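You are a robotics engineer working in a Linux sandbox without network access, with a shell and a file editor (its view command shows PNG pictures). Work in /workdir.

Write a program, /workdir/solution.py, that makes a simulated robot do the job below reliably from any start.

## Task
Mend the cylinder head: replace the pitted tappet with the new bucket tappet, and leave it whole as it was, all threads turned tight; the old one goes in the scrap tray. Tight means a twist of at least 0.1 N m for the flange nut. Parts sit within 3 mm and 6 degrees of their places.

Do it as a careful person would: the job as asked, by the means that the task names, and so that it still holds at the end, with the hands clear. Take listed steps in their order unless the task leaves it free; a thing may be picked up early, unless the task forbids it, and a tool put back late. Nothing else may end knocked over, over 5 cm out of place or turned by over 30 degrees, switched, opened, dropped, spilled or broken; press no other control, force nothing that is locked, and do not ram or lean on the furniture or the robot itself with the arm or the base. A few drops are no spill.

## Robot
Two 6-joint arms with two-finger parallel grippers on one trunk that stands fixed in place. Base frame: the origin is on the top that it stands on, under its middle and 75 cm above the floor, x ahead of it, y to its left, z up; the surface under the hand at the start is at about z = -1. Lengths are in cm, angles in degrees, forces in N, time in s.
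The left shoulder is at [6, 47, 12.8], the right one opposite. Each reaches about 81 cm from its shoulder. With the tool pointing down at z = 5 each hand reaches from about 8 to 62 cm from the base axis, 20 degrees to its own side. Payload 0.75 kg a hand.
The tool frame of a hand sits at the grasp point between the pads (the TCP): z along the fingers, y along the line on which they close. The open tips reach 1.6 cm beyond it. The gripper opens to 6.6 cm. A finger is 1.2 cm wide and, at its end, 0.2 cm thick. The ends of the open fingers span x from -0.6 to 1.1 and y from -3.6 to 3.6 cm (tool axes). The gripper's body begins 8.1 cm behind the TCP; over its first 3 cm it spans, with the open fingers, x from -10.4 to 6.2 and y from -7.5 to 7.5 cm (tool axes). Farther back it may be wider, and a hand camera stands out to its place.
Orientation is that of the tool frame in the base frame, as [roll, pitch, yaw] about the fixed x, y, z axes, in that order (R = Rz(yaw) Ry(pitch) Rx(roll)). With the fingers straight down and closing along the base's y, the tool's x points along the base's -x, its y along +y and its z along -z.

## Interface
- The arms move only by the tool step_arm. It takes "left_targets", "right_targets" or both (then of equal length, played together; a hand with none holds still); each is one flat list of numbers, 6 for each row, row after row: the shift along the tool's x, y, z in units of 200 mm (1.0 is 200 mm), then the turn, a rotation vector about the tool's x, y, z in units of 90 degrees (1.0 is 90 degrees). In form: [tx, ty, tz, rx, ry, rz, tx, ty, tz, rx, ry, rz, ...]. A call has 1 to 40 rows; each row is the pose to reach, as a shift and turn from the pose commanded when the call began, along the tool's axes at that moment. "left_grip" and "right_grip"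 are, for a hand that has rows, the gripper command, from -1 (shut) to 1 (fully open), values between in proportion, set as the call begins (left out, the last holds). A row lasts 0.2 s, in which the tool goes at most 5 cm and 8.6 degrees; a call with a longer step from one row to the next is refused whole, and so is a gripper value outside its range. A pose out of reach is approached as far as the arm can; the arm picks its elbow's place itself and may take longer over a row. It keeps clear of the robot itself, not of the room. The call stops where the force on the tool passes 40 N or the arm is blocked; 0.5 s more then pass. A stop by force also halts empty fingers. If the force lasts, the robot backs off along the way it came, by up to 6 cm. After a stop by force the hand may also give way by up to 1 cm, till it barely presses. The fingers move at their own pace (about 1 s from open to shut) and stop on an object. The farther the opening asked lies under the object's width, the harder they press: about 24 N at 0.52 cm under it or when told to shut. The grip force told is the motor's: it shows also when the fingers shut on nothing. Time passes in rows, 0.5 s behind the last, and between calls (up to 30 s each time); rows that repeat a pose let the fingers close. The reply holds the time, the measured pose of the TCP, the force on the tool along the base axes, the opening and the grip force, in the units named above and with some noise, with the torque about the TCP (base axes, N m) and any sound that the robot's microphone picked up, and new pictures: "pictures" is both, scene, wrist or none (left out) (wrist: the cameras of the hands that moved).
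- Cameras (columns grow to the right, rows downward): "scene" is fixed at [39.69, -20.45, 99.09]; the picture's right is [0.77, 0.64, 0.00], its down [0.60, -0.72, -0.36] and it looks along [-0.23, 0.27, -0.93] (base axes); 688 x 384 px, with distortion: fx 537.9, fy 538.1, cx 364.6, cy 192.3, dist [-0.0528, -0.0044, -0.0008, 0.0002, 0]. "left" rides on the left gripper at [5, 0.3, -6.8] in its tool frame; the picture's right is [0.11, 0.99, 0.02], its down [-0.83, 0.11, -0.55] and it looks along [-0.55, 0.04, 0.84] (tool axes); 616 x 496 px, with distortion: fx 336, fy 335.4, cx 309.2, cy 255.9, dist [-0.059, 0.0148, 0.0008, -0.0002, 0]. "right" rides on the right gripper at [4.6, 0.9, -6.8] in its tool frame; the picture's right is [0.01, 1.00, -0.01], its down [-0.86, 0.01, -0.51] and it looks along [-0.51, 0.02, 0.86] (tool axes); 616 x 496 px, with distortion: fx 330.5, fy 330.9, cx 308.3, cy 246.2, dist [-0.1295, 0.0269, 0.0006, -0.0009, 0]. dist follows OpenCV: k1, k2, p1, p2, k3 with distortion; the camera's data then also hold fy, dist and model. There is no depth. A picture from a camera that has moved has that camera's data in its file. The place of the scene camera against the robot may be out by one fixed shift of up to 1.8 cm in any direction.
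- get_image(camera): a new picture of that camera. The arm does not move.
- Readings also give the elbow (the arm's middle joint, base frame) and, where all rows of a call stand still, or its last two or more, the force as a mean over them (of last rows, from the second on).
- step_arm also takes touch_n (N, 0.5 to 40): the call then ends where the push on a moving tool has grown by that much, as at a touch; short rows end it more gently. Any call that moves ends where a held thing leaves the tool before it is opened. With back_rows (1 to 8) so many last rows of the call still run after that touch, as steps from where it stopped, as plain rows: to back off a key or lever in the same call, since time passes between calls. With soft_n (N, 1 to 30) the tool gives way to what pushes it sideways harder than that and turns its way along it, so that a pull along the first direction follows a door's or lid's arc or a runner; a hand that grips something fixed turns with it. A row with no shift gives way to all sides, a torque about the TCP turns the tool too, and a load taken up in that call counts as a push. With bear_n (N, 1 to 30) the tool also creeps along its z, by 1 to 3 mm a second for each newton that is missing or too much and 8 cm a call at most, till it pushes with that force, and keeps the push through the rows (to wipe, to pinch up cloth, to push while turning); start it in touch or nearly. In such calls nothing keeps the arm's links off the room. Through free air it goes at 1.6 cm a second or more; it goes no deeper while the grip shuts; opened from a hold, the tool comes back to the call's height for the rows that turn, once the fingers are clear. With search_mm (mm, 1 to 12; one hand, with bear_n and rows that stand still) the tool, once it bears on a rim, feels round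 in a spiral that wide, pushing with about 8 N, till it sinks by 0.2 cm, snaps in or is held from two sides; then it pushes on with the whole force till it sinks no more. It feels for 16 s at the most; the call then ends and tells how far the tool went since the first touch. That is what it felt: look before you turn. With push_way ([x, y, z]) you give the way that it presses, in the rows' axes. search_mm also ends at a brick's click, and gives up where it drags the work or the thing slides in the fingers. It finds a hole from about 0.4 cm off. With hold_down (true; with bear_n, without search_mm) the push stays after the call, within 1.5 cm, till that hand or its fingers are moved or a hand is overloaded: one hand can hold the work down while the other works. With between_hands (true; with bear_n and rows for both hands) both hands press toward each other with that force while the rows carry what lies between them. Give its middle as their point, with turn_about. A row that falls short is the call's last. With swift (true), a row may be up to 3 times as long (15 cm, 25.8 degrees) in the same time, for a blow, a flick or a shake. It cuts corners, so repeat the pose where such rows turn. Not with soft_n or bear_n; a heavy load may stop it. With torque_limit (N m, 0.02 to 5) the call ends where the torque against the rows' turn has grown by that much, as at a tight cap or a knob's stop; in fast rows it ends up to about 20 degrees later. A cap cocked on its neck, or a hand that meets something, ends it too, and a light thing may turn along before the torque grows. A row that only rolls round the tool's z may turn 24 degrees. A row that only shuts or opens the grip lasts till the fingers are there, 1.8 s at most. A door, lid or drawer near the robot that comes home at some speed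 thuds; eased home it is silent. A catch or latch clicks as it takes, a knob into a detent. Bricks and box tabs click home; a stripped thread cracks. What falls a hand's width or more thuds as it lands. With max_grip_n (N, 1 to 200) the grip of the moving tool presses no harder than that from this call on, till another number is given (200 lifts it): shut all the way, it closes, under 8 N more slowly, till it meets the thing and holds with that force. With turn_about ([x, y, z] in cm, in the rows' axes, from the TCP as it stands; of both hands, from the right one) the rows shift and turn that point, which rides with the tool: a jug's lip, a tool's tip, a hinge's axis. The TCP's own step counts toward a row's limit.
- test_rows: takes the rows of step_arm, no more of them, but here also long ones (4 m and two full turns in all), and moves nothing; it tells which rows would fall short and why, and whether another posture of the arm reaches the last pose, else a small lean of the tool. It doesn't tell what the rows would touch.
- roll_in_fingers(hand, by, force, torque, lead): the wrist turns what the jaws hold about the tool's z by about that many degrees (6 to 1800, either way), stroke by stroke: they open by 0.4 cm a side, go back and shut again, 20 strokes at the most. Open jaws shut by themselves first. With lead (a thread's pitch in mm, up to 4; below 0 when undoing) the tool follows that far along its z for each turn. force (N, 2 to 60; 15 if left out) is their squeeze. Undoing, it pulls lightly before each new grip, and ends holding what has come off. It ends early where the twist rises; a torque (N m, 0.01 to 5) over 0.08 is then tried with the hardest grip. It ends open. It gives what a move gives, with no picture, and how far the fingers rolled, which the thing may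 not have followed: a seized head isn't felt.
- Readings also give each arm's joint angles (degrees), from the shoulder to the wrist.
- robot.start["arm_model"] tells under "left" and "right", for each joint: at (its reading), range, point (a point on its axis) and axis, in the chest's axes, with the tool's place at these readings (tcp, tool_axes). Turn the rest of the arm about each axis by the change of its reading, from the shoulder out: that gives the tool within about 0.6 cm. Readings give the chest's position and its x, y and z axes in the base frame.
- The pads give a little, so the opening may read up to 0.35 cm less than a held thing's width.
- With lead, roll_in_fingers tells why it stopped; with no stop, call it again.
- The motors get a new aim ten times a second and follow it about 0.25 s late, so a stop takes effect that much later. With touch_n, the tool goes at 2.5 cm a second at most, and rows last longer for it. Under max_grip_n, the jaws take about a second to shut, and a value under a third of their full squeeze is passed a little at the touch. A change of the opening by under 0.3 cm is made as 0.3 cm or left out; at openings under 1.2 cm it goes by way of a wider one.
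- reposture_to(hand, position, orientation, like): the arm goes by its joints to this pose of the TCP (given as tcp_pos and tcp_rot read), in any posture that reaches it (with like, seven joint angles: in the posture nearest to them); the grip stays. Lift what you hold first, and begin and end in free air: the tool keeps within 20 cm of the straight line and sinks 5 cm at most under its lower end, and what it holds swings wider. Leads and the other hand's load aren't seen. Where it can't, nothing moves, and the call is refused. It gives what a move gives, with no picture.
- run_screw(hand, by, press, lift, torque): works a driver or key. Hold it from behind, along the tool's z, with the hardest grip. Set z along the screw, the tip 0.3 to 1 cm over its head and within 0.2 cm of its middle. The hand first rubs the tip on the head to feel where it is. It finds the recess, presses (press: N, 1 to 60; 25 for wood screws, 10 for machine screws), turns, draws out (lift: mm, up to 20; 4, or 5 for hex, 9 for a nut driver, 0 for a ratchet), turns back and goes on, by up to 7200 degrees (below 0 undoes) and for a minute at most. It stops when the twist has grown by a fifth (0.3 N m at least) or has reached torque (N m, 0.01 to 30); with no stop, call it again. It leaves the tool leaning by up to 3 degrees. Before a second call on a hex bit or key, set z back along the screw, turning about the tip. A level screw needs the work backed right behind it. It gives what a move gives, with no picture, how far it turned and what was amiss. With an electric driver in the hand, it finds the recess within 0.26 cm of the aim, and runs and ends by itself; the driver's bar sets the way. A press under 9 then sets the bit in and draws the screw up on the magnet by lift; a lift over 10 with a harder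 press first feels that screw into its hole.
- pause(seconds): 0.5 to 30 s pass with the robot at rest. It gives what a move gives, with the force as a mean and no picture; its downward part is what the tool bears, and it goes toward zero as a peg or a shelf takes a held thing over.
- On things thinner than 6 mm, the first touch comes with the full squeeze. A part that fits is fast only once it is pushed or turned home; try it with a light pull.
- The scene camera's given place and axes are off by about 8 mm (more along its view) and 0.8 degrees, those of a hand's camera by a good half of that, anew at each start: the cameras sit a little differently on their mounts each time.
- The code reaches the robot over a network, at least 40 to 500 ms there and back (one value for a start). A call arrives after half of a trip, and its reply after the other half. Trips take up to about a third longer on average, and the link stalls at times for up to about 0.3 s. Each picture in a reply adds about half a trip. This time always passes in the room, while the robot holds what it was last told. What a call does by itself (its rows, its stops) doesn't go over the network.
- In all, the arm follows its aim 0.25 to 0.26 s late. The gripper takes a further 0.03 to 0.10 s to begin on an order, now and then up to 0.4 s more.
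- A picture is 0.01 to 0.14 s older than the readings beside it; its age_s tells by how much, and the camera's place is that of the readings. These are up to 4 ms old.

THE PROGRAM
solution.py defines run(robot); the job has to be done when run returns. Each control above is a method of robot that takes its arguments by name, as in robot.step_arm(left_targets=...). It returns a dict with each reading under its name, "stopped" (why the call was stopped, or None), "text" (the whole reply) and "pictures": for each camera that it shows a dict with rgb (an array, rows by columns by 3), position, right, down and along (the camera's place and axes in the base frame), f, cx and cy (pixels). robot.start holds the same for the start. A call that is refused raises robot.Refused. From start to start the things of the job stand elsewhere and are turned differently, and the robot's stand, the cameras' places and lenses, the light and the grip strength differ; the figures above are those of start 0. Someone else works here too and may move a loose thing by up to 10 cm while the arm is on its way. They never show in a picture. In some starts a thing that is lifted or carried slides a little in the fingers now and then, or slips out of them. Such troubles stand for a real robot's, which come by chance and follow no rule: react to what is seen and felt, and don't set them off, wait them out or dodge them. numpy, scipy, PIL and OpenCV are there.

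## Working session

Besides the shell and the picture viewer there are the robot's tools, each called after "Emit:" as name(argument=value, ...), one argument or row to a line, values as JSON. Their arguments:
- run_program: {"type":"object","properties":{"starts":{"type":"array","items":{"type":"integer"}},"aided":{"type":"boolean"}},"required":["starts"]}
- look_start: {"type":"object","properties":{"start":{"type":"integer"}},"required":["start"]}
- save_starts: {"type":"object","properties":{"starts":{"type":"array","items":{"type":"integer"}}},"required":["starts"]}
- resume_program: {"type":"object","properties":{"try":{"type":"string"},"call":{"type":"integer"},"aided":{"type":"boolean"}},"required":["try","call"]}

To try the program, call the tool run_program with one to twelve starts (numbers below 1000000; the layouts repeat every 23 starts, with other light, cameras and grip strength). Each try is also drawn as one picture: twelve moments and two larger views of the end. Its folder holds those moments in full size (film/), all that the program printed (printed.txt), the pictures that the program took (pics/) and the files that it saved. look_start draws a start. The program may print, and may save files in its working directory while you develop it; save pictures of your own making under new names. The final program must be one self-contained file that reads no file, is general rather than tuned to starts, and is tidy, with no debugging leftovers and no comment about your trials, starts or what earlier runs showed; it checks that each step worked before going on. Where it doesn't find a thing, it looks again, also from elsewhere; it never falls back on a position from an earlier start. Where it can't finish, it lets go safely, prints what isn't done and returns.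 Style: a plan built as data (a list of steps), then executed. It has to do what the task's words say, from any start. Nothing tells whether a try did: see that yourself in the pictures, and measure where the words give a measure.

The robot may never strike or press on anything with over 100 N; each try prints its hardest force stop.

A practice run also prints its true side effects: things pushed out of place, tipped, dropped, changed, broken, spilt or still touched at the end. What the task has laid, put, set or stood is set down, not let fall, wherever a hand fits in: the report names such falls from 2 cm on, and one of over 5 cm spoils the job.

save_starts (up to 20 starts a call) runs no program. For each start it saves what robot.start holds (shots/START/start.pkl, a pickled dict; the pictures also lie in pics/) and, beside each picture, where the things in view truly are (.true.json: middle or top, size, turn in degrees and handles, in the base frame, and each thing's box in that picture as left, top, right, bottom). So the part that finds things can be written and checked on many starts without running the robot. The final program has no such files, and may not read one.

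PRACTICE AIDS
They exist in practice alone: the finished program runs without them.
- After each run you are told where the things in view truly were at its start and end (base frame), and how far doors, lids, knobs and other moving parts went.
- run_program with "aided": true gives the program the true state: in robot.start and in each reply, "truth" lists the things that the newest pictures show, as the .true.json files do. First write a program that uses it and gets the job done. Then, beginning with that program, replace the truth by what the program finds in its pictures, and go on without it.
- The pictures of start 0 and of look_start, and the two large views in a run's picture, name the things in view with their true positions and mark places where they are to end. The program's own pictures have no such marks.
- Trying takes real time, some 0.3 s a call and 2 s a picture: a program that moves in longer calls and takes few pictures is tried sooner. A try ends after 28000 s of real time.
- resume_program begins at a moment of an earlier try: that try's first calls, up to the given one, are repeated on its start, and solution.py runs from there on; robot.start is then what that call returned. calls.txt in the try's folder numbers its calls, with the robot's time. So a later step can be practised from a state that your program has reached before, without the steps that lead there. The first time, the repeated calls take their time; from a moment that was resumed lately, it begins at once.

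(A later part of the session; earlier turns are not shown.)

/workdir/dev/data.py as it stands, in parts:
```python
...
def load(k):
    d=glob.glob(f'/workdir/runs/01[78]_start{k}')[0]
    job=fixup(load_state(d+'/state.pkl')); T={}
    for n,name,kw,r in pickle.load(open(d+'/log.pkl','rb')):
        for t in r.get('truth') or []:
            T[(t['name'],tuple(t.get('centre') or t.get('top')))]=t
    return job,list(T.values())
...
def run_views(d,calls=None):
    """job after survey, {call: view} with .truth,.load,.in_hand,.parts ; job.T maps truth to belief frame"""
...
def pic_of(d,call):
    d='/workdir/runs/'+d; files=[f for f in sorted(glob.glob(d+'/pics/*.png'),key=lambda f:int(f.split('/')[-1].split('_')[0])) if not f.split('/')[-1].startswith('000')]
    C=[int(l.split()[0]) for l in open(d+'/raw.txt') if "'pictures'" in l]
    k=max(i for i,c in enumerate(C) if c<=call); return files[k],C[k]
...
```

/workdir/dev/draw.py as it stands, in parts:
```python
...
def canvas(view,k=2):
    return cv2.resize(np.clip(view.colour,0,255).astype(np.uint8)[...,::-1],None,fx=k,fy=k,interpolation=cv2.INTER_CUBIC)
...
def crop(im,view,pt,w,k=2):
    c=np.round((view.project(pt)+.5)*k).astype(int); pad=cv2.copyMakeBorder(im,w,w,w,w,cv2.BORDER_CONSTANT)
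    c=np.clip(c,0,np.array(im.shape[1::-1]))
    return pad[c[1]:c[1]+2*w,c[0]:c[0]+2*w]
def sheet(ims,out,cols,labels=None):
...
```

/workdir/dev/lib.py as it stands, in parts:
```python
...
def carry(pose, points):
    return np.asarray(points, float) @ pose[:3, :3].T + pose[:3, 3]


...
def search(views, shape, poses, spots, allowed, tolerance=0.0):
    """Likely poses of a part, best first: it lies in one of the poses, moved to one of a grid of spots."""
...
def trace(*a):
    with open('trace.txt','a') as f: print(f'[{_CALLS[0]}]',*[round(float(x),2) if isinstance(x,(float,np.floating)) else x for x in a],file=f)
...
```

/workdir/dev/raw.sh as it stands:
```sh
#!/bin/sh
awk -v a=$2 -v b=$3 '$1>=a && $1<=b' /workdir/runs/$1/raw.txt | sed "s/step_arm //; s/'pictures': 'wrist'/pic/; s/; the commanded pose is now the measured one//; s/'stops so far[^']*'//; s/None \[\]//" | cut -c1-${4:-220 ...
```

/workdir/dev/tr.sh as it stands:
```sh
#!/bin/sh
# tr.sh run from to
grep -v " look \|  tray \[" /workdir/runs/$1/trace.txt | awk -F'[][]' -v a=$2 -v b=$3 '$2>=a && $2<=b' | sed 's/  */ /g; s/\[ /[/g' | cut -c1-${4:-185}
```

```bash
cd /workdir; ls runs/021_start0; dev/tr.sh 021_start0 255 336 200 | grep -v "route\|stroke"; grep -h "lift test" runs/021_start*/trace.txt | awk '{print $4}' | sort -n | uniq -c | tr '\n' ';' | sed 's/  */ /g'
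```

```text
calls.txt
film
film.png
log.pkl
pics
printed.txt
raw.txt
solution.py
survey.pkl
trace.txt
views.pkl
[255] sight nut 4 at [6.02 -26.64 -0.42] tilt 0.0 ERR [0.1 -0.01 -0.09] 0 ttilt 0 score 0.77 moved [0.01 0.02 0.12]
[255] STEP take the first bearing cap off and lay it aside
[255] take_out first bearing cap right cost 0.0 yaw 92.0 lean 0.0
[261] hold first bearing cap home [0.01 0. -0. ] tilt 0.5 ERR [0.05 0.01 -0.04] 0 ttilt 0 score 0.6 slid [-0.01 -0.01 0. ] [-0.52 0.06 -0.48]
[262] hold first bearing cap home [0.06 -0.06 3.79] tilt 1.0 ERR [-0.01 0.05 -0.03] 0 ttilt 0 score 0.77 slid [0.02 0. 0.02] [0.12 -0.87 0.24]
[262] free_place first bearing cap [-2. -29. 0.62] 92.37 room 3.93 cost 0.17
[263] TROUBLE the first bearing cap slipped out of the fingers
[263] STEP take the first bearing cap off and lay it aside
[264] candidate first bearing cap 0.31 [-1.14 -21.37 0.62]
[264] candidate first bearing cap 0.05 [-9.54 -14.17 0.62]
[264] candidate first bearing cap 0.04 [-9.54 -18.97 0.62]
[265] sight first bearing cap at [-1.09 -21.38 -0.22] tilt 0.0 ERR [0. 0.16 0.02] 180 ttilt 180 score 0.85 moved [0.05 -0.01 0.01]
[265] STEP take the second bearing cap off and lay it aside
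[265] take_out second bearing cap right cost 0.0 yaw 92.0 lean 0.0
[270] hold second bearing cap home [-0.05 0.02 -0.03] tilt 1.0 ERR [-0.03 -0.01 -0.02] 1 ttilt 0 score 0.55 slid [0.05 0. 0.03] [0.41 -0.94 -0.43]
[271] hold second bearing cap home [-0.3 0.03 3.61] tilt 0.8 ERR [0.03 0.01 -0.05] 0 ttilt 0 score 0.78 slid [0.02 -0.01 -0. ] [-1. 0.69 -0.09]
[271] free_place second bearing cap [-2. -29. 0.62] 92.51 room 3.89 cost 0.17
[272] hold second bearing cap at [-1.87 -28.85 5.94] tilt 1.2 ERR [0.01 0.26 -0.15] 0 ttilt 2 score 0.8 slid [-0.01 0. 0.01] [0.18 0.04 0.11]
[274] press [-0.04 0.21 0.02] [-0.8 -7.5 29. ] None
[276] sight second bearing cap at [-2.03 -28.78 -0.11] tilt 0.0 ERR [-0.06 0.22 -0.09] 0 ttilt 0 score 0.81 moved [0.01 0.01 0.1 ]
[276] STEP take the camshaft off and lay it aside
[276] take_out camshaft right cost 0.0 yaw 92.0 lean 0.0
[280] hold camshaft home [-0.09 -0.04 0.03] tilt 0.1 ERR [0.09 -0.01 0.02] -1 ttilt 1 score 0.67 slid [0.09 -0. -0.02] [-0.05 -0.06 0.11]
[281] hold camshaft home [-0.15 0.04 1.4 ] tilt 0.1 ERR [0.06 -0.04 0.04] 0 ttilt 0 score 0.72 slid [0. 0. -0.01] [0.23 -1.21 0.04]
[281] free_place camshaft [28. -9. 0.49] 106.94 room 2.08 cost 0.54
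[282] hold camshaft at [28.41 -10.48 6.92] tilt 1.1 ERR [0.18 -0.08 -0.01] 0 ttilt 1 score 0.7 slid [-0. 0. 0.] [-0.18 -0.03 -0. ]
[284] press [0.09 0.1 -0.03] [0.9 1.3 9.9] None
[286] sight camshaft at [28.28 -10.43 0.68] tilt 7.6 ERR [0.12 -0.07 0.03] -1 ttilt 7 score 0.67 moved [-0.23 -0.04 0.02]
[286] STEP find the pitted tappet
[287] rust [0. 0. 0. 0.43 0. 0. ]
[288] rust [0. 0. 0.04 0.44 0.06 0.07]
[288] STEP put the pitted tappet in the scrap tray
[288] take_out pitted tappet left cost 0.01 yaw -88.0 lean 0.0
[301] hold pitted tappet home [0.06 -0. 0.09] tilt 0.7 ERR [0.03 0.02 -0.05] ttilt 0 score 0.73 slid [0.06 0. -0.09] [0.3 -0.48 0.07]
[302] hold pitted tappet home [0.26 -0.11 2.64] tilt 0.7 ERR [0.03 0.02 0.01] ttilt 0 score 0.71 slid [0.01 0. -0. ] [-0.07 0.08 0.07]
[302] tray_pose left [8.5 19. -0.68] 0.23
[303] tray_pose left [8.5 19. -0.68] 0.23
[303] hold pitted tappet at [9.67 15.1 15.31] tilt 9.7 ERR [0.1 -0.05 -0.19] ttilt 10 score 0.77 slid [0. -0. -0.01] [-0.26 0.12 0.08]
[303] tray_pose left [8.5 19. -0.68] 0.23
[305] press [-0.02 -0.25 0.1 ] [-0.2 4.9 25.1] None
[307] sight pitted tappet at [8.43 18.74 0.69] tilt 0.0 ERR [-0.06 -0.06 -0.09] ttilt 0 score 0.77 moved [-0.06 0.01 0.02]
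[307] STEP fit the new tappet in place of the pitted tappet
[307] fetch new tappet left cost 0.15 yaw -167.1 lean 0.0
[308] sight new tappet at [30. 6.48 0.08] tilt 0.0 ERR [0.08 -0.11 0.12] ttilt 0 score 0.69 moved [0.06 0. -0.02]
[309] sight new tappet at [29.99 6.51 0.08] tilt 0.0 ERR [0.08 -0.15 0.12] ttilt 0 score 0.7 moved [-0.01 0.03 -0. ]
[315] hold new tappet at [29.97 6.49 0.12] tilt 0.3 ERR [0.05 -0.13 0.08] ttilt 0 score 0.7 slid [-0.02 0.01 -0.04] [0.04 -0.26 0.06]
[317] hold new tappet home [-0.3 0.01 8.34] tilt 0.6 ERR [0.08 0.05 -0.09] ttilt 1 score 0.73 slid [0.01 -0.01 -0.03] [0.04 -0.19 0.07]
[318] hold new tappet home [-0.27 0.08 1.74] tilt 0.6 ERR [0.02 -0.03 0. ] ttilt 0 score 0.6 slid [-0.01 -0. 0.02] [-0.3 0.32 0.12]
[319] hover new tappet [0.03 0.04 -0.06] 0.33
[320] press [-0.01 -0.02 0.59] [3.3 -11.3 11.9] None
[321] searched [-0.03 -0.28 0.78] stopped in row 2 (left hand): it sank and bears again, or is held from two sides; the commanded pose is now the measured one
[322] press [0.01 -0.08 -0.09] [-0.5 0.5 8.9] None
[323] hold new tappet home [0.01 -0.01 -0. ] tilt 1.0 ERR [-0.03 0.04 0.05] ttilt 1 score 0.69 slid [0.08 0.01 -0.13] [-0.02 -0.39 0.06]
[325] seated new tappet home [0.15 -0.03 0.16] tilt 2.3 ERR [0.09 -0.07 -0.12] ttilt 0 score 0.74
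[325] STEP put the camshaft back
[325] fetch camshaft right cost 1.43 yaw 106.87 lean 5.0
[325] fetch camshaft right cost 0.34 yaw -73.13 lean 24.0
[327] sight camshaft at [28.39 -10.45 0.75] tilt 5.8 ERR [-0.15 0.17 -0.09] -1 ttilt 7 score 0.68 moved [0.1 -0.02 0.07]
[328] sight camshaft at [28.42 -10.48 0.74] tilt 5.9 ERR [-0.18 0.19 -0.1 ] -1 ttilt 7 score 0.68 moved [0.02 -0.03 -0.02]
[330] hold camshaft at [28.46 -10.57 0.74] tilt 5.8 ERR [-0.24 0.11 -0.13] 0 ttilt 7 score 0.65 slid [-0.09 -0.01 -0.04] [0.07 -0.02 0.03]
[331] free_place camshaft [26. 5. 0.49] 106.72 room 3.03 cost 0.44
[332] hold camshaft at [26.61 3.4 5.76] tilt 21.4 ERR [-0.23 0.13 -0.05] -1 ttilt 24 score 0.58 slid [-0.08 0. 0.43] [-2.19 21.76 -0.38]
[332] free_place camshaft [26. -1. 0.49] 90.65 room 3.03 cost 0.35
[333] hold camshaft at [25.95 -1.67 6.03] tilt 22.6 ERR [-0.06 0.08 -0.03] -2 ttilt 24 score 0.57 slid [0.44 0.01 0.44] [-3.18 21.85 0.23]
[333] free_place camshaft [28. -5. 0.49] 103.84 room 2.78 cost 0.5
[334] TROUBLE the camshaft slipped out of the fingers
[334] STEP put the camshaft back
 3 0.01; 7 0.02; 4 0.03; 1 0.04; 1 0.07; 3 0.09; 2 0.1; 2 0.13; 2 0.15; 1 0.17; 1 0.18; 1 0.19; 1 0.21; 1 0.24; 1 0.25; 1 0.27; 1 0.29; 2 0.42; 1 0.47; 1 0.52; 1 0.54; 4 0.55; 4 0.56; 4 0.57; 1 0.58; 2 0.59; 1 0.61; 1 0.62; 2 0.63; 1 0.64; 1 0.66; 2 0.68; 1 0.69; 1 0.72; 1 0.74; 1 0.75; 2 0.76; 2 0.78; 1 0.79; 3 0.8; 1 0.83; 2 0.84; 1 0.85; 1 0.86; 2 0.87; 2 0.9; 2 0.92; 1 0.93; 1 0.97;
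```

```bash
cd /workdir; cat dev/slides.py dev/draw.py; python3 dev/slides.py 021 | cut -c1-200 | head -40
```

```text
import re,sys,glob,numpy as np
for d in sorted(glob.glob(f'/workdir/runs/{sys.argv[1]}_start*'),key=lambda s:int(s.split('start')[1])):
    out=[];sh=[]
    for l in open(d+'/trace.txt'):
        m=re.match(r'\[(\d+)\]\s+hold (.*?) (home|at) .*?(?:ttilt (\d+))? score (\S+) slid \[(.*?)\] \[(.*?)\]',l)
        if not m: continue
        s=np.array(m[6].split(),float); r=np.array(m[7].split(),float)
        if m[2]=='camshaft': sh.append(f'{m[1]}:{r[0]:.0f},{r[1]:.0f}')
        elif np.abs(s).max()>.15 or np.abs(r).max()>4.5: out.append(f'{m[1]} {m[2][:6]} x{s[0]:.2f} z{s[2]:.2f} p{r[1]:.0f} tt{m[4]} s{m[5]}')
    print(d.split('_')[-1],'shaft',' '.join(sh[:11])); 
    if out: print('    ',' | '.join(out))
import sys; sys.path.insert(0,'/workdir/dev')
from lib import *
import lib
def canvas(view,k=2):
    return cv2.resize(np.clip(view.colour,0,255).astype(np.uint8)[...,::-1],None,fx=k,fy=k,interpolation=cv2.INTER_CUBIC)
def dots(im,view,pts,col=(0,255,0),k=2,r=1):
    for p in view.project(np.reshape(pts,(-1,3))):
        if view.holds(p): cv2.circle(im,tuple(np.round(((p+.5)*k-.5)*16).astype(int)),int(r*16),col,-1,cv2.LINE_AA,4)
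def crop(im,view,pt,w,k=2):
    c=np.round((view.project(pt)+.5)*k).astype(int); pad=cv2.copyMakeBorder(im,w,w,w,w,cv2.BORDER_CONSTANT)
    c=np.clip(c,0,np.array(im.shape[1::-1]))
    return pad[c[1]:c[1]+2*w,c[0]:c[0]+2*w]
def sheet(ims,out,cols,labels=None):
    h=max(i.shape[0] for i in ims);w=max(i.shape[1] for i in ims);rows=-(-len(ims)//cols)
    S=np.zeros((rows*h,cols*w,3),np.uint8)
    for n,i in enumerate(ims):
        if i.ndim==2: i=cv2.cvtColor(i,cv2.COLOR_GRAY2BGR)
        y,x=n//cols*h,n%cols*w; S[y:y+i.shape[0],x:x+i.shape[1]]=i
        if labels: 
            cv2.putText(S,str(labels[n]),(x+3,y+13),0,.42,(0,0,0),3); cv2.putText(S,str(labels[n]),(x+3,y+13),0,.42,(0,255,255),1)
    cv2.imwrite(out,S)
start0 shaft 280:-0,-0 281:0,-1 282:-0,-0 330:0,-0 332:-2,22 333:-3,22
start1 shaft 293:1,0 294:-1,6 296:2,13 297:-0,0 339:-0,0 342:1,19 343:-0,-0 351:1,0 354:1,16 355:-1,3 363:-0,-0
start2 shaft 323:0,0 324:-1,-0 325:-1,18 326:-1,-0 383:-0,0 386:-1,-0 388:-1,0 392:0,1
     369 new ta x0.11 z-0.21 p-2 ttNone s0.85
start3 shaft 280:-0,0 281:-1,3 283:1,-0 319:0,0 322:0,0 324:0,0 329:-0,1
start4 shaft 277:1,0 278:-0,1 280:0,1 328:-1,0 331:0,-0 332:-1,0 336:-0,1
     312 new ta x0.13 z-0.17 p-10 tt9 s0.69
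start5 shaft 259:-1,0 260:-1,3 261:1,1 299:0,0 301:-0,2 303:-0,1 307:-1,1
     126 nut 2 x0.07 z0.16 p0 tt1 s0.57
start6 shaft 280:-1,0 281:-1,0 282:1,0 322:1,0 324:-1,-0 328:-0,0 334:0,1
start7 shaft 275:0,0 276:0,-0 277:0,-0 334:-0,0 336:0,-0 338:0,-0 348:-0,1
     304 new ta x0.10 z-0.17 p-1 tt0 s0.71
start8 shaft 264:0,-0 265:0,-0 266:0,-0 307:-1,0 309:0,0 312:0,-0 317:-0,4 318:0,0 322:-4,2
start9 shaft 249:0,1 250:-0,6 251:1,9 252:0,-0 293:-1,0 295:0,0 297:-0,0 302:0,1
     284 new ta x0.04 z-0.18 p-1 tt0 s0.72
start10 shaft 245:1,-0 246:-0,3 248:-2,-0 288:-1,0 291:-1,1 293:-1,0 299:-1,1
     125 nut 2 x-0.05 z0.40 p3 ttNone s0.51
start11 shaft 265:-1,0 266:0,-0 267:-0,-0 307:-1,-0 309:-0,-1 310:-0,-0 315:0,1
     587 nut 4 x-0.10 z-0.05 p5 tt4 s0.61
```

```bash
cd /workdir; dev/tr.sh 021_start1 236 256 170; dev/raw.sh 021_start1 244 249 150; dev/tr.sh 021_start2 266 280 170; dev/raw.sh 021_start2 270 275 150; grep -h "gauge" runs/021_start*/trace.txt | awk '{printf "%.1f\n", $NF}' | sort -n | uniq -c | tr '\n' ';'; for s in "0 54" "2 534" "8 498"; do set -- $s; dev/tr.sh 021_start$1 $(($2-1)) $(($2+2)) 170 | grep gauge; done
```

```text
[237] stroke False [0.07 0.03 0.11] rise 0.69 turned 120.13 open 1.18 T -0.01 
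[239] stroke False [0.09 0.03 0.12] rise 0.73 turned 120.03 open 1.18 T 0.0 
[241] stroke False [0.03 -0.01 0.11] rise 0.77 turned 120.04 open 1.18 T -0.06 
[242] lift test 0.18 0.77
[245] stroke False [0.09 0.05 0.11] rise 0.81 turned 119.13 open 1.18 T -0.03 
[246] lift test 0.79 0.81
[249] TROUBLE the nut 4 stayed on its stud
[249] STEP take the nut 4 off and lay it aside
[249] route right [16.79 -10.41 18.56] -66.51 cost 0.01 top 21.58 24
[250] gauge nut 4 home [0. 0. 0.77] tilt 0.2 ERR [0.03 0.01 0.03] 0 ttilt 0 score 0.76
[254] stroke True [0.07 0.13 0.04] rise 0.75 turned 59.43 open 1.18 T -0.08 
244 right {'right_grip': -0.24} 635.4 [17.07, -10.58, 16.53] [180.0, 0.8, 113.4] [2.4, 4.5, -4.8] [0.37, 0.0, -0.02] 2.47 0.0 
245 right {'right_grip': -1.0} 638.0 [17.2, -10.44, 16.55] [-179.4, 0.2, -127.9] [5.0, 14.2, 0.2] [-0.3, -0.06, -0.03] 1.18 28.3 
246 right {} 640.5 [17.04, -10.65, 17.34] [-179.2, -0.8, -127.4] [-0.4, -4.5, -2.2] [0.22, -0.02, -0.01] 0.0 22.3 stopped in row 5 (right hand): the h
247 right {pic} 642.5 [17.26, -10.43, 18.29] [-179.3, -0.4, -127.9] [-3.8, -8.0, -5.2] [0.35, -0.09, -0.01] 0.0 22.2 
248 right {'right_grip': -0.24} 643.9 [17.4, -10.47, 18.26] [-178.9, -0.3, -128.4] [-0.7, -4.0, -1.8] [0.27, -0.14, 0.0] 2.51 0.1 
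249 right {pic} 645.9 [17.39, -10.45, 21.48] [-178.7, -0.8, -128.5] [1.9, 1.4, -7.6] [0.35, -0.08, 0.01] 2.51 0.0 
[267] stroke False [0.14 0.06 -0.06] rise 0.65 turned 120.13 open 1.12 T 0.03 
[269] stroke False [0.11 0.05 -0.06] rise 0.69 turned 119.74 open 1.12 T 0.01 
[270] gauge nut 4 home [-0.02 0.1 0.67] tilt 0.2 score 0.78
[271] stroke False [0.12 0.06 -0.07] rise 0.74 turned 119.93 open 1.12 T 0.04 
[272] lift test 0.55 0.74
[275] TROUBLE the nut 4 stayed on its stud
[275] STEP take the nut 4 off and lay it aside
[275] route right [19.13 -6.93 17.42] -52.8 cost 0.01 top 20.42 25
[276] gauge nut 4 home [0.03 -0.02 0.69] tilt 0.3 score 0.75
270 right {'right_grip': -0.24, pic} 594.3 [19.25, -7.95, 15.18] [-179.0, 3.0, 130.6] [-0.5, -1.8, -8.1] [0.22, -0.09, 0.01] 2.5 0.1 
271 right {'right_grip': -1.0} 596.7 [19.32, -7.84, 15.2] [-177.9, -1.9, -110.8] [1.3, 4.8, 0.5] [0.21, -0.17, 0.04] 1.12 33.2 
272 right {} 598.3 [19.25, -7.98, 15.76] [-177.8, -2.6, -110.4] [-2.4, -11.0, -20.8] [0.29, -0.07, -0.01] 1.12 32.8 
273 right {pic} 600.4 [19.31, -7.96, 17.04] [-177.8, -2.0, -110.7] [-0.3, -1.6, -1.4] [0.11, 0.02, 0.01] 0.0 24.6 stopped in row 6 (right hand): the h
274 right {'right_grip': -0.24} 601.8 [19.31, -7.96, 17.04] [-177.8, -2.0, -110.7] [-0.3, -1.9, -2.0] [0.2, 0.02, 0.0] 2.5 0.1 
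275 right {pic} 603.6 [19.36, -7.98, 20.38] [-177.7, -2.4, -111.0] [1.1, 0.8, -7.4] [0.26, -0.11, 0.04] 2.5 0.0 
      1 0.2;      2 0.3;      2 0.4;      1 0.5;      4 0.6;    138 0.7;    240 0.8;[54] gauge nut 1 home [-0. -0.05 0.18] tilt 1.2 ERR [0.01 0.07 0.23] -22 ttilt 0 score 0.31
[56] gauge nut 1 home [-0.01 -0.02 0.4 ] tilt 0.1 ERR [0.01 0.03 0.01] 0 ttilt 0 score 0.72
[534] gauge nut 2 home [0.03 0.04 0.56] tilt 0.4 ERR [-0.03 -0.07 0.11] 10 ttilt 0 score 0.42
[536] gauge nut 2 home [-0. 0.01 0.55] tilt 0.1 ERR [-0.04 -0.03 0.12] 1 ttilt 0 score 0.77
[498] gauge nut 3 home [-0.01 -0.04 0.36] tilt 0.3 ERR [-0. -0.03 -0.2 ] 13 ttilt 0 score 0.4
[500] gauge nut 3 home [0.04 0. 0.23] tilt 0.2 ERR [-0.02 0.02 -0.07] 1 ttilt 0 score 0.74
```

```bash
cd /workdir/dev; cat > t6.py <<'E'
from data import *
ims=[];lab=[]
for d,c in (('021_start0',54),('021_start2',534),('021_start8',498),('021_start7',568),('021_start5',358),('021_start4',73)):
    f,c=pic_of(d,c); job,V=run_views(d,[c]); v=V[c]
    im=canvas(v,3); p=carry(v.tool,[0,0,1.2])
    ims.append(crop(im,v,p,200,3)); lab.append(d+' '+str(c))
sheet(ims,'/workdir/view/a.png',3,lab)
E
python3 t6.py
```

```text
(no output)
```

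View /workdir/view/a.png

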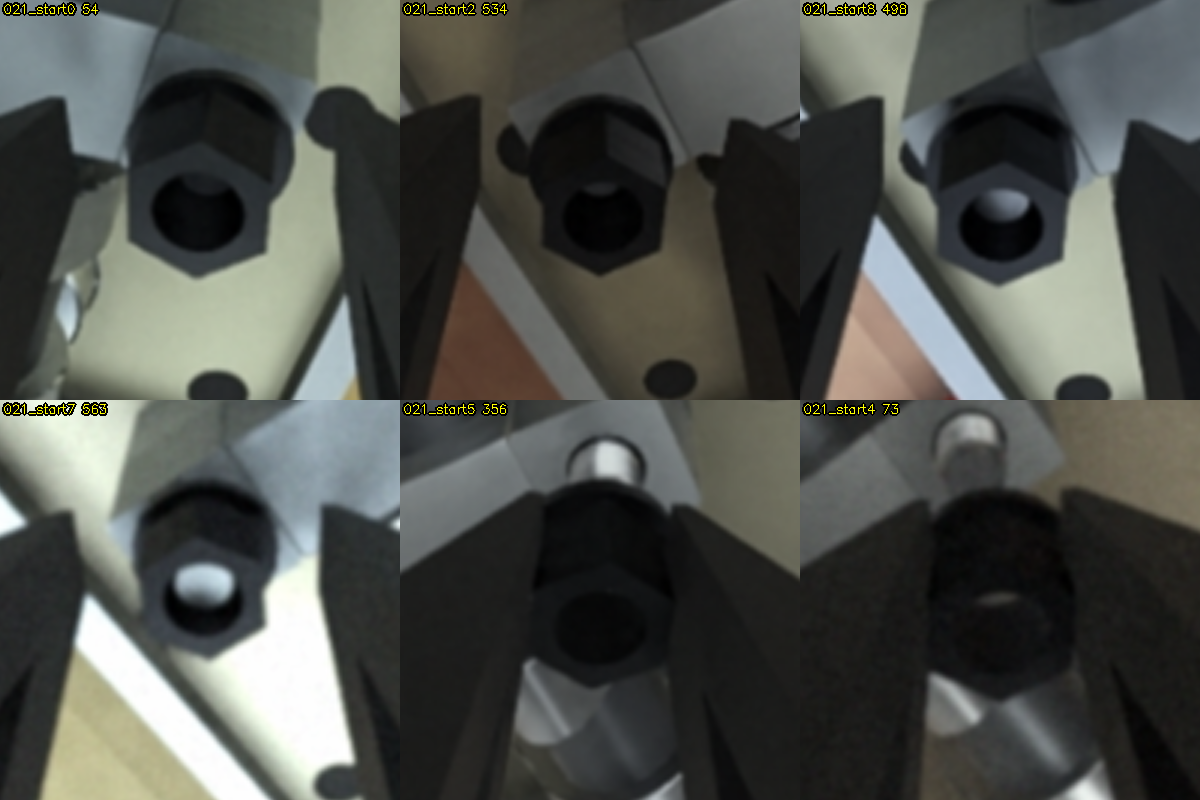

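```bash
cd /workdir; cat > dev/turns.py <<'E'
import re,sys,glob
for d in sorted(glob.glob(f'/workdir/runs/{sys.argv[1]}_start*'),key=lambda s:int(s.split('start')[1])):
    out=[];tot=0;cur=None
    for l in open(d+'/trace.txt'):
        if 'STEP' in l:
            t=l.split('STEP')[1].strip()
            if t!=cur:
                if cur and ('screw' in cur or 'tight' in cur): out.append(f'{tot/360:.2f}')
                tot=0; cur=t
                if 'nut' in t and 'off' in t: out.append('|')
        m=re.search(r'turned (\S+)',l) if 'stroke' in l else None
        if m: tot+=float(m[1])
        m=re.search(r'lift test (\S+)',l)
        if m: out.append(f'{tot/360:.2f}:{m[1]}')
    print(d.split('_')[-1],' '.join(out))
E
python3 dev/turns.py 021; dev/tr.sh 021_start5 350 368 170; dev/raw.sh 021_start5 357 366 170
```

```text
start0 | 4.99:0.8 | 5.82:0.76 | 6.15:0.87 | 6.16:0.64
start1 | 6.15:0.97 | 4.83:0.02 5.16:0.57 | 6.16:0.1 6.49:0.47 6.82:0.8 | 6.16:0.18 6.49:0.79 6.98:0.74
start2 | 6.15:0.13 6.48:0.42 6.81:0.02 7.14:0.56 | 6.15:0.09 6.48:0.17 6.81:0.21 7.14:0.92 | 5.48:0.01 5.81:0.04 6.14:0.09 6.47:0.54 | 4.50:0.55 5.00:0.09 5.33:0.63 -6.69 -6.72 -6.70 -6.73 -0.03 -0.01 -0.03 -0.01
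start3 | 6.16:0.78 | 6.48:0.57 | 6.49:0.84 | 3.82:0.02 4.16:0.15 4.49:0.02 4.82:0.03 5.15:0.68 -5.85 -5.84 -5.81 -5.84 -0.03 -0.01 -0.03 -0.00
start4 | 5.83:0.76 | 5.82:0.07 6.15:0.42 6.48:0.9 | 5.16:0.02 5.49:0.59 | 4.82:0.55 -6.37 -6.41 -6.37 -6.39 -0.03 -0.00 -0.02 -0.01
start5 | 5.83:0.93 | 6.16:0.55 | 6.16:0.83 | 5.48:0.56
start6 | 5.49:0.25 5.82:0.01 6.15:0.63 | 5.83:0.02 6.16:0.9 | 5.83:0.15 6.16:0.03 6.50:0.13 6.83:0.86 | 5.83:0.02 6.16:0.87 -6.78 -6.80 -6.78 -6.80 -0.03 -0.01 -0.04 -0.01
start7 | 5.14:0.59 | 6.16:0.58 | 6.16:0.52 | 6.15:0.56 -5.38 -5.40 -5.40 -5.75 -0.03 -0.01 -0.03 -0.01
start8 | 6.48:0.66 | 6.49:0.62 | 4.83:0.92 | 6.16:0.84 -5.11 -5.12 -5.09 -5.12 -0.03 -0.01 -0.03 -0.01
start9 | 5.16:0.19 5.49:0.57 | 5.16:0.24 5.49:0.8 | 4.83:0.03 5.16:0.1 5.49:0.78 | 5.49:0.03 5.82:0.72 -6.84 -6.86 -6.87 -6.88 -0.03 -0.02 -0.03 -0.01
start10 | 6.16:0.69 | 6.16:0.61 | 4.50:0.56 | 4.83:0.57 -5.55 -5.58 -5.55 -5.68 -0.03 -0.01 -0.02 -0.01
start11 | 6.16:0.68 | 6.16:0.85 | 5.16:0.75 | 3.82:0.27 4.15:0.29 4.48:0.01 4.81:0.55 -6.32 -6.35 -6.32 -6.39 -0.03 -0.01 -0.03 -0.02
[350] sight nut 1 at [4.08 16.94 0.31] tilt 0.0 ERR [-0.04 -0.06 0.17] 1 ttilt 0 score 0.75 moved [-0.01 -0.02 -0.03]
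[353] hold nut 1 at [4.05 16.96 0.31] tilt 2.0 ERR [-0.02 -0.03 0.17] 1 ttilt 0 score 0.59 slid [0.01 0. 0.01] [-1.81 0.75 0.62]
[354] route left [13.12 0.45 17.79] 63.34 cost 0.04 top 17.79 17
[355] hold nut 1 home [-0.15 -0.01 2.07] tilt 1.0 ERR [0.07 0.05 0.01] 0 ttilt 2 score 0.61 slid [-0.01 -0.01 0. ] [-0.54 0.14 0.4 ]
[356] hold nut 1 home [-0.07 0.05 1.3 ] tilt 0.8 ERR [0.11 -0.04 -0.02] 1 ttilt 2 score 0.58 slid [0.02 -0. -0.02] [-0.22 0.33 0.23]
[359] hover nut 1 [0.01 0.01 -0.02] 0.62
[360] press [0.1 -0.11 -0.07] [1.1 -11.6 15.7] None
[365] stroke False [-0.05 -0.04 0.08] rise 0.64 turned -119.44 open 0.0 T 0.01 
[367] TROUBLE the fingers came off the nut 1
[367] STEP screw the nut 1 on
[367] route left [13.17 0.48 18.17] 63.34 cost 0.01 top 19.75 24
[368] gauge nut 1 home [0. -0.03 -0.25] tilt 0.3 ERR [-4.27 0.05 -3.95] 29 ttilt 92 score 0.22
[368] TROUBLE the nut 1 is not seen on its stud
[368] STEP screw the nut 1 on
[368] route left [13.65 2.35 22.16] 60.0 cost 0.0 top 22.16 8
357 left {} 1007.4 [13.16, 0.02, 16.67] [-177.6, 1.0, -114.4] [1.7, 1.7, 1.4] [0.38, 0.16, 0.03] 1.17 32.0 
358 left {} 1008.6 [13.08, 0.45, 16.48] [-178.2, 2.0, -114.9] [0.0, -3.6, 2.8] [-0.39, -0.1, 0.0] 1.17 31.6 
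359 left {} 1010.0 [13.18, 0.26, 16.57] [-178.3, 1.3, -114.9] [-2.8, 15.0, -5.0] [0.43, -0.07, 0.06] 1.17 32.4 
360 left {} 1012.5 [13.27, 0.15, 16.1] [-177.6, 1.1, -114.8] [1.1, -11.6, 15.7] [0.55, 0.21, -0.01] 1.17 32.2 
361 left {} 1015.6 [12.93, -0.03, 16.09] [178.1, 2.2, 125.7] [-1.5, -1.2, 7.8] [-0.18, -0.08, 0.03] 1.15 31.7 
362 left {'left_grip': -0.24} 1018.3 [13.07, 0.14, 15.73] [-177.4, 1.4, -116.7] [-1.1, 2.3, 2.8] [-0.03, -0.08, 0.0] 2.47 0.1 
363 left {} 1019.6 [13.27, 0.33, 15.73] [179.6, -0.1, -114.9] [-3.8, 15.7, -5.2] [-0.41, -0.16, 0.04] 2.47 0.1 
364 left {} 1020.9 [13.16, 0.32, 15.9] [179.6, -0.1, -115.1] [-2.7, 16.5, -5.8] [-0.43, 0.04, 0.07] 2.47 0.0 
365 left {'torque_limit': 0.13, 'left_grip': -1.0} 1023.6 [13.18, 0.24, 16.03] [-179.6, -0.1, 125.2] [-0.6, 5.2, 0.1] [0.01, 0.03, 0.01] 0.0 25.0 
366 left {'left_grip': -0.24} 1025.3 [13.18, 0.27, 16.03] [-179.6, -0.2, 124.8] [-1.1, 8.8, -1.4] [-0.01, 0.12, 0.0] 2.5 0.1 
```

```bash
cd /workdir; for k in 2 3 4 7 8 9 11; do echo "-- $k: $(grep -h "stroke.*torque" runs/021_start$k/trace.txt | sed 's/.*stroke \(.\).*turned \(\S*\) open \(\S*\) T \(\S*\).*/\1 \2 o\3 T\4/' | tr '\n' '|')"; done; grep -h "stroke True" runs/021_start9/trace.txt | sed -n 8,20p | cut -c1-150; grep -h "torque grew" runs/021_start9/raw.txt | tail -2; cat runs/021_start9/printed.txt; tail -3 runs/021_start9/calls.txt | cut -c1-300
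```

```text
-- 2: T -13.96 o1.12 T-0.08|T -25.37 o1.12 T-0.07|T -14.87 o1.12 T-0.26|T -24.5 o1.12 T-0.04|T -11.12 o1.12 T-0.1|T -5.27 o1.12 T-0.15|T -9.63 o1.12 T-0.21|T -5.3 o1.12 T-0.16|
-- 3: T -12.03 o1.22 T-0.25|F -68.2 o1.22 T-0.09|T -58.16 o1.2 T-0.13|T -6.32 o1.22 T-0.28|T -10.3 o1.22 T-0.11|T -2.15 o1.22 T-0.17|T -9.17 o1.22 T-0.18|T -1.35 o1.22 T-0.15|
-- 4: T -19.28 o1.18 T-0.23|T -33.41 o1.18 T-0.18|T -17.63 o1.18 T-0.24|T -26.43 o1.18 T-0.17|T -10.13 o1.18 T-0.15|T -1.4 o1.18 T-0.13|T -8.96 o1.18 T-0.24|T -3.89 o1.18 T-0.25|
-- 7: T -21.81 o1.12 T-0.11|T -29.24 o1.12 T-0.15|F -31.04 o0.0 T-0.05|T -2.08 o1.12 T-0.09|T -31.5 o1.12 T-0.11|T -9.77 o1.12 T-0.15|T -3.37 o1.12 T-0.25|T -9.39 o1.12 T-0.22|T -3.29 o1.12 T-0.3|
-- 8: T -39.38 o1.22 T-0.06|T -46.25 o1.22 T-0.02|T -36.98 o1.22 T-0.07|T -45.77 o1.22 T-0.14|T -9.23 o1.22 T-0.1|T -2.76 o1.22 T-0.2|T -11.38 o1.22 T-0.08|T -4.37 o1.22 T-0.02|
-- 9: T -11.06 o1.15 T-0.11|T -17.25 o1.15 T-0.06|T -12.9 o1.15 T-0.11|T -19.98 o1.15 T-0.07|T -10.12 o1.15 T-0.06|T -6.4 o1.15 T0.0|T -9.47 o1.15 T-0.09|T -4.05 o1.15 T-0.11|
-- 11: T -5.45 o1.1 T-0.1|T -12.9 o1.12 T-0.04|T -59.44 o1.12 T0.04|T -26.19 o1.12 T-0.1|T -10.42 o1.12 T-0.01|T -3.21 o1.12 T-0.05|T -11.59 o1.12 T-0.03|T -6.79 o1.12 T-0.15|
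[397]   stroke True [-0.04 -0.09 -0.1 ] rise 0.01 turned -58.82 open 1.15 T 0.08 
[399]   stroke True [ 0.04 -0.07 -0.03] rise -0.01 turned -60.21 open 1.15 T 0.07 
[402]   stroke True [-0.13 -0.09 -0.04] rise -0.04 turned -58.61 open 1.15 T 0.06 
[404]   stroke True [-0.13 -0.09 -0.04] rise -0.06 turned -60.11 open 1.15 T 0.05 
[406]   stroke True [-0.12 -0.11 -0.05] rise -0.08 turned -60.01 open 1.15 T 0.08 
[409]   stroke True [ 0.05 -0.07  0.13] rise -0.1 turned -59.11 open 1.15 T 0.1 
[415]   stroke True [-0.04 -0.12 -0.1 ] rise -0.12 turned -59.92 open 1.15 T 0.08 
[418]   stroke True [-0.02 -0.1   0.04] rise -0.14 turned -58.8 open 1.15 T 0.06 
[420]   stroke True [ 0.04 -0.09  0.01] rise -0.16 turned -60.1 open 1.15 T 0.09 
[422]   stroke True [ 0.01 -0.11  0.02] rise -0.18 turned -59.8 open 1.15 T 0.08 
[424]   stroke True [-0.07  0.02  0.04] rise -0.2 turned -11.06 open 1.15 T -0.11 and): the torque grew by the amount
[478]   stroke True [ 0.04 -0.09  0.03] rise 0.07 turned -58.85 open 1.15 T 0.06 
[480]   stroke True [ 0.07 -0.12 -0.01] rise 0.05 turned -60.15 open 1.15 T 0.12 
691 step_arm right {'torque_limit': 0.13, 'right_grip': -1.0} 1592.4 [13.41, -7.63, 15.17] [-179.7, 4.0, -133.6] [-1.0, 3.8, 2.3] [-0.33, -0.06, -0.09] 1.15 33.0 stopped in row 4 (right hand): the torque grew by the amount asked; the commanded pose is now the measured one ['stopped in row 4 (right hand): the torque grew by the amount asked; the commanded pose is now the measured one']
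698 step_arm right {'torque_limit': 0.13, 'right_grip': -1.0} 1604.5 [17.5, -7.39, 15.02] [-179.5, 3.3, -135.1] [-0.8, -2.4, -0.9] [0.09, -0.12, -0.11] 1.15 32.4 stopped in row 4 (right hand): the torque grew by the amount asked; the commanded pose is now the measured one ['stopped in row 4 (right hand): the torque grew by the amount asked; the commanded pose is now the measured one']
The head is mended.
699 1605.7 s step_arm
700 1607.5 s step_arm
701 1612.1 s step_arm
```

```bash
cd /workdir/dev; cat > t6.py <<'E'
from data import *
ims=[];lab=[]
for d,c,name in (('021_start0',265,'first bearing cap'),('021_start0',276,'second bearing cap'),('021_start0',264,None)):
    f,c=pic_of(d,c); im=cv2.imread(f); ims.append(im); lab.append(c)
f,c=pic_of('021_start5',369); ims.append(cv2.imread(f)); lab.append(c)
sheet(ims,'/workdir/view/a.png',2,lab)
L=pickle.load(open('/workdir/runs/021_start5/log.pkl','rb'))
for t in L[c-1][3]['truth']: print(t)
E
python3 t6.py | cut -c1-260
```

```text
{'name': 'bucket tappet', 'centre': [14.9, 6.4, 8.6], 'size': [2.9, 2.9, 2.5], 'yaw': -87.0, 'tilt': 0, 'foot_top_z': [7.3, 9.8]}
{'name': 'bucket tappet', 'centre': [15.1, 2.7, 8.6], 'size': [2.9, 2.9, 2.5], 'yaw': -87.0, 'tilt': 0, 'foot_top_z': [7.3, 9.8]}
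{'name': 'bucket tappet', 'centre': [15.4, -2.2, 8.6], 'size': [2.9, 2.9, 2.5], 'yaw': -87.0, 'tilt': 0, 'foot_top_z': [7.3, 9.8]}
{'name': 'bucket tappet', 'centre': [15.6, -5.9, 8.6], 'size': [2.9, 2.9, 2.5], 'yaw': -87.0, 'tilt': 0, 'foot_top_z': [7.3, 9.8]}
{'name': 'bucket tappet', 'centre': [15.9, -10.7, 8.6], 'size': [2.9, 2.9, 2.5], 'yaw': -47.0, 'tilt': 0, 'foot_top_z': [7.3, 9.8]}
{'name': 'bucket tappet', 'centre': [16.1, -14.4, 8.6], 'size': [2.9, 2.9, 2.5], 'yaw': -87.0, 'tilt': 0, 'foot_top_z': [7.3, 9.8]}
{'name': 'camshaft', 'centre': [15.4, -2.4, 11.5], 'size': [28.3, 4.0, 4.2], 'yaw': -87.0, 'tilt': 2, 'foot_top_z': [9.3, 13.6]}
{'name': 'cam bearing cap', 'centre': [15.3, 0.3, 12.2], 'size': [1.7, 5.9, 1.7], 'yaw': -86.0, 'tilt': 0, 'foot_top_z': [11.4, 13.1]}
{'name': 'cam bearing cap', 'centre': [15.8, -8.2, 12.2], 'size': [1.7, 5.9, 1.7], 'yaw': -87.0, 'tilt': 0, 'foot_top_z': [11.4, 13.1]}
{'name': 'flange nut', 'centre': [11.2, -3.7, 9.5], 'size': [1.7, 1.7, 1.3], 'yaw': -16.0, 'tilt': 92, 'foot_top_z': [8.4, 10.6]}
{'name': 'flange nut', 'centre': [20.0, 18.7, 0.2], 'size': [1.7, 1.7, 1.3], 'yaw': -25.0, 'tilt': 0, 'foot_top_z': [-0.5, 0.8]}
{'name': 'flange nut', 'centre': [3.9, -21.3, 0.2], 'size': [1.7, 1.7, 1.3], 'yaw': 109.0, 'tilt': 0, 'foot_top_z': [-0.5, 0.8]}
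{'name': 'flange nut', 'centre': [27.9, -31.4, 0.2], 'size': [1.7, 1.7, 1.3], 'yaw': -102.0, 'tilt': 0, 'foot_top_z': [-0.5, 0.8]}
{'name': 'red scrap tray', 'centre': [17.6, -30.4, 0.7], 'size': [12.9, 9.3, 2.3], 'yaw': -90.0, 'tilt': 0, 'foot_top_z': [-0.5, 1.9]}
{'name': 'cylinder head leaflet', 'centre': [41.0, -4.2, 11.9], 'size': [39.2, 18.0, 24.8], 'yaw': -83.0, 'tilt': 0, 'foot_top_z': [-0.5, 24.3]}
{'name': 'camshaft rest', 'centre': [4.2, 28.7, 1.6], 'size': [12.3, 6.2, 4.2], 'yaw': -132.0, 'tilt': 0, 'foot_top_z': [-0.5, 3.7]}
```

View /workdir/view/a.png

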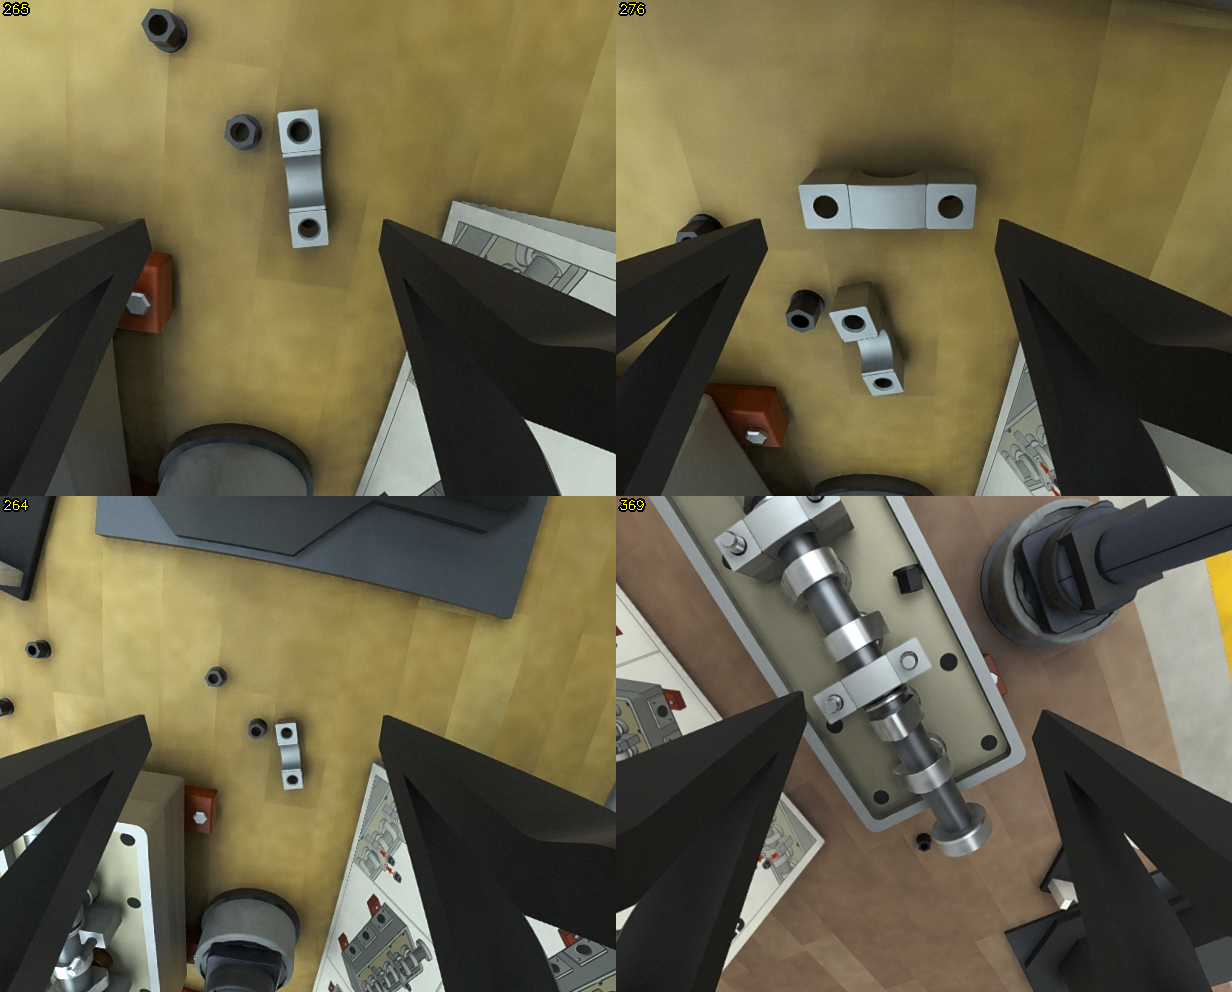

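```bash
cd /workdir; dev/tr.sh 021_start7 298 324 175 | grep -v "route\|sight"; dev/raw.sh 021_start7 300 306 150; echo; dev/tr.sh 021_start2 364 376 175; echo; dev/tr.sh 021_start4 308 320 175; grep -ho "sound[^']*'" runs/021_start*/raw.txt | sort | uniq -c; grep -h "thud\|crack\|click" runs/021_start*/raw.txt | cut -c1-20,150-400 | head -5
```

```text
[298] STEP fit the new tappet in place of the pitted tappet
[298] fetch new tappet left cost 0.1 yaw -67.03 lean 10.0
[304] hold new tappet at [28.06 -1.49 1.17] tilt 1.2 ERR [-0.18 0.07 -0.1 ] ttilt 0 score 0.71 slid [0.1 0. -0.17] [-0.34 -1.1 0.05]
[306] hold new tappet home [0.46 -0.11 8.29] tilt 0.6 ERR [0.02 -0.12 -0.04] ttilt 1 score 0.74 slid [0.02 -0.01 -0.04] [0. 0.85 0.19]
[306] TROUBLE the new tappet has turned in the fingers
[306] STEP fit the new tappet in place of the pitted tappet
[306] free_place new tappet [2. 15. 2.21] 52.41 room 3.08 cost 0.09
[307] hold new tappet at [2.08 14.95 7.14] tilt 0.8 ERR [0.11 0.11 0.08] ttilt 1 score 0.77 slid [0. 0. -0.01] [0.13 -0.02 -0.11]
[309] press [-0.01 0.03 -0.08] [-1.1 5. 12.3] None
[311] fetch new tappet left cost 0.1 yaw 177.51 lean 10.0
[318] hold new tappet at [1.99 15.03 0.94] tilt 0.7 ERR [0.25 -0.06 0.06] ttilt 0 score 0.74 slid [0.01 0. -0.03] [0.23 0.43 -0.15]
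[320] hold new tappet home [0.71 -0.03 7.73] tilt 0.3 ERR [0.07 -0.03 -0. ] ttilt 1 score 0.76 slid [-0. 0. 0.01] [0.01 0. -0.28]
[322] hold new tappet home [-0.06 0.03 2.05] tilt 0.1 ERR [0.09 0.02 -0.02] ttilt 1 score 0.72 slid [0. -0. -0.] [-0.51 0.27 0.03]
[323] hover new tappet [0.02 -0.04 0.12] 0.27
[324] press [-0.03 0.15 -0.24] [-1.1 1.8 12.3] None
300 left {'left_grip': 0.24, pic} 766.8 [28.64, -0.62, 3.72] [178.4, 7.3, 113.4] [1.8, -3.0, 5.7] [0.32, 0.27, 0.04] 4.13 0.1 
301 left {} 768.1 [28.78, -0.51, 3.74] [178.1, 6.9, 108.7] [-7.6, 12.5, -3.0] [-0.28, -0.24, -0.06] 4.13 0.1 
302 left {} 769.2 [28.68, -0.66, 3.94] [178.6, 7.1, 108.9] [-6.9, 13.9, -2.0] [-0.29, -0.24, -0.01] 4.13 0.1 
303 left {} 771.4 [28.58, -0.52, 2.23] [178.3, 6.9, 108.8] [2.3, -3.8, 4.0] [0.31, 0.24, 0.02] 4.13 0.0 
304 left {'left_grip': -1.0, pic} 772.5 [28.56, -0.47, 2.08] [178.3, 6.9, 108.8] [4.3, -5.8, 6.1] [0.37, 0.17, 0.04] 2.62 33.0 
305 left {} 774.7 [28.5, -0.43, 3.71] [178.3, 6.8, 108.8] [0.2, -2.6, -8.5] [-0.28, -0.23, 0.01] 2.62 33.2 
306 left {pic} 779.5 [13.89, 5.61, 17.67] [179.0, 5.8, 82.8] [-2.0, 13.6, -6.3] [-0.19, -0.03, 0.06] 2.62 33.3 

[366] hover new tappet [0.14 -0.21 -0.38] 0.35
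[367] press [0.02 0.15 0.53] [0.1 -1.5 8.8] None
[368] searched [0.42 0.89 0.99] stopped in row 2 (right hand): it sank and bears again, or is held from two sides; the commanded pose is now the measured one
[368] route right [15.05 6.25 18.29] -127.69 cost 0.02 top 18.29 7
[369] hold new tappet home [-0.1 -0.14 7.31] tilt 2.8 score 0.85 slid [0.11 -0.02 -0.21] [0.65 -1.84 0.33]
[371] hold new tappet home [0.11 -0.01 2.26] tilt 1.1 score 0.9 slid [0.04 0.01 -0.06] [0.42 -0.94 0.23]
[373] hover new tappet [-0.04 -0.01 0.07] 0.54
[374] press [-0.04 0.02 -0.5 ] [0. 2.4 5.5] None
[375] press [-0.08 0.11 0.26] [-3.6 3.4 19.1] None
[376] hold new tappet home [-0.08 -0.04 0.29] tilt 0.8 score 0.91 slid [-0.01 0. -0. ] [0.01 -0.07 0. ]

[309] hover new tappet [-0. -0.01 0.06] 0.43
[310] press [-0.01 0.04 0.47] [1.5 4.4 21.8] None
[311] searched [-0.07 -0.12 1.14] stopped in row 2 (right hand): it sank and bears again, or is held from two sides; the commanded pose is now the measured one
[312] hold new tappet home [0.15 0.07 1.84] tilt 10.0 ERR [0.08 0.05 -0.13] ttilt 9 score 0.69 slid [0.13 0. -0.17] [1.78 -9.77 0.5 ]
[316] hover new tappet [0.02 -0.02 0.15] 0.36
[317] press [0.02 0.03 -0.53] [-1.2 -5. 3.6] None
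[318] press [0.03 0.03 0.18] [2.3 11.2 17.4] None
[319] hold new tappet home [-0.08 0.05 0.13] tilt 0.7 ERR [0. -0.01 -0.12] ttilt 2 score 0.71 slid [-0.01 -0. 0.05] [0.14 0.83 0.07]
263 step_arm right {row 15 (right hand): the held thing left the tool; the commanded pose is now the measured one ['heard: thud', 'stopped in row 15 (right hand): the held thing left the tool; the commanded pose is now the measured one']
334 step_arm right { (right hand): the held thing left the tool; the commanded pose is now the measured one ['heard: thud', 'stopped in row 9 (right hand): the held thing left the tool; the commanded pose is now the measured one']
```

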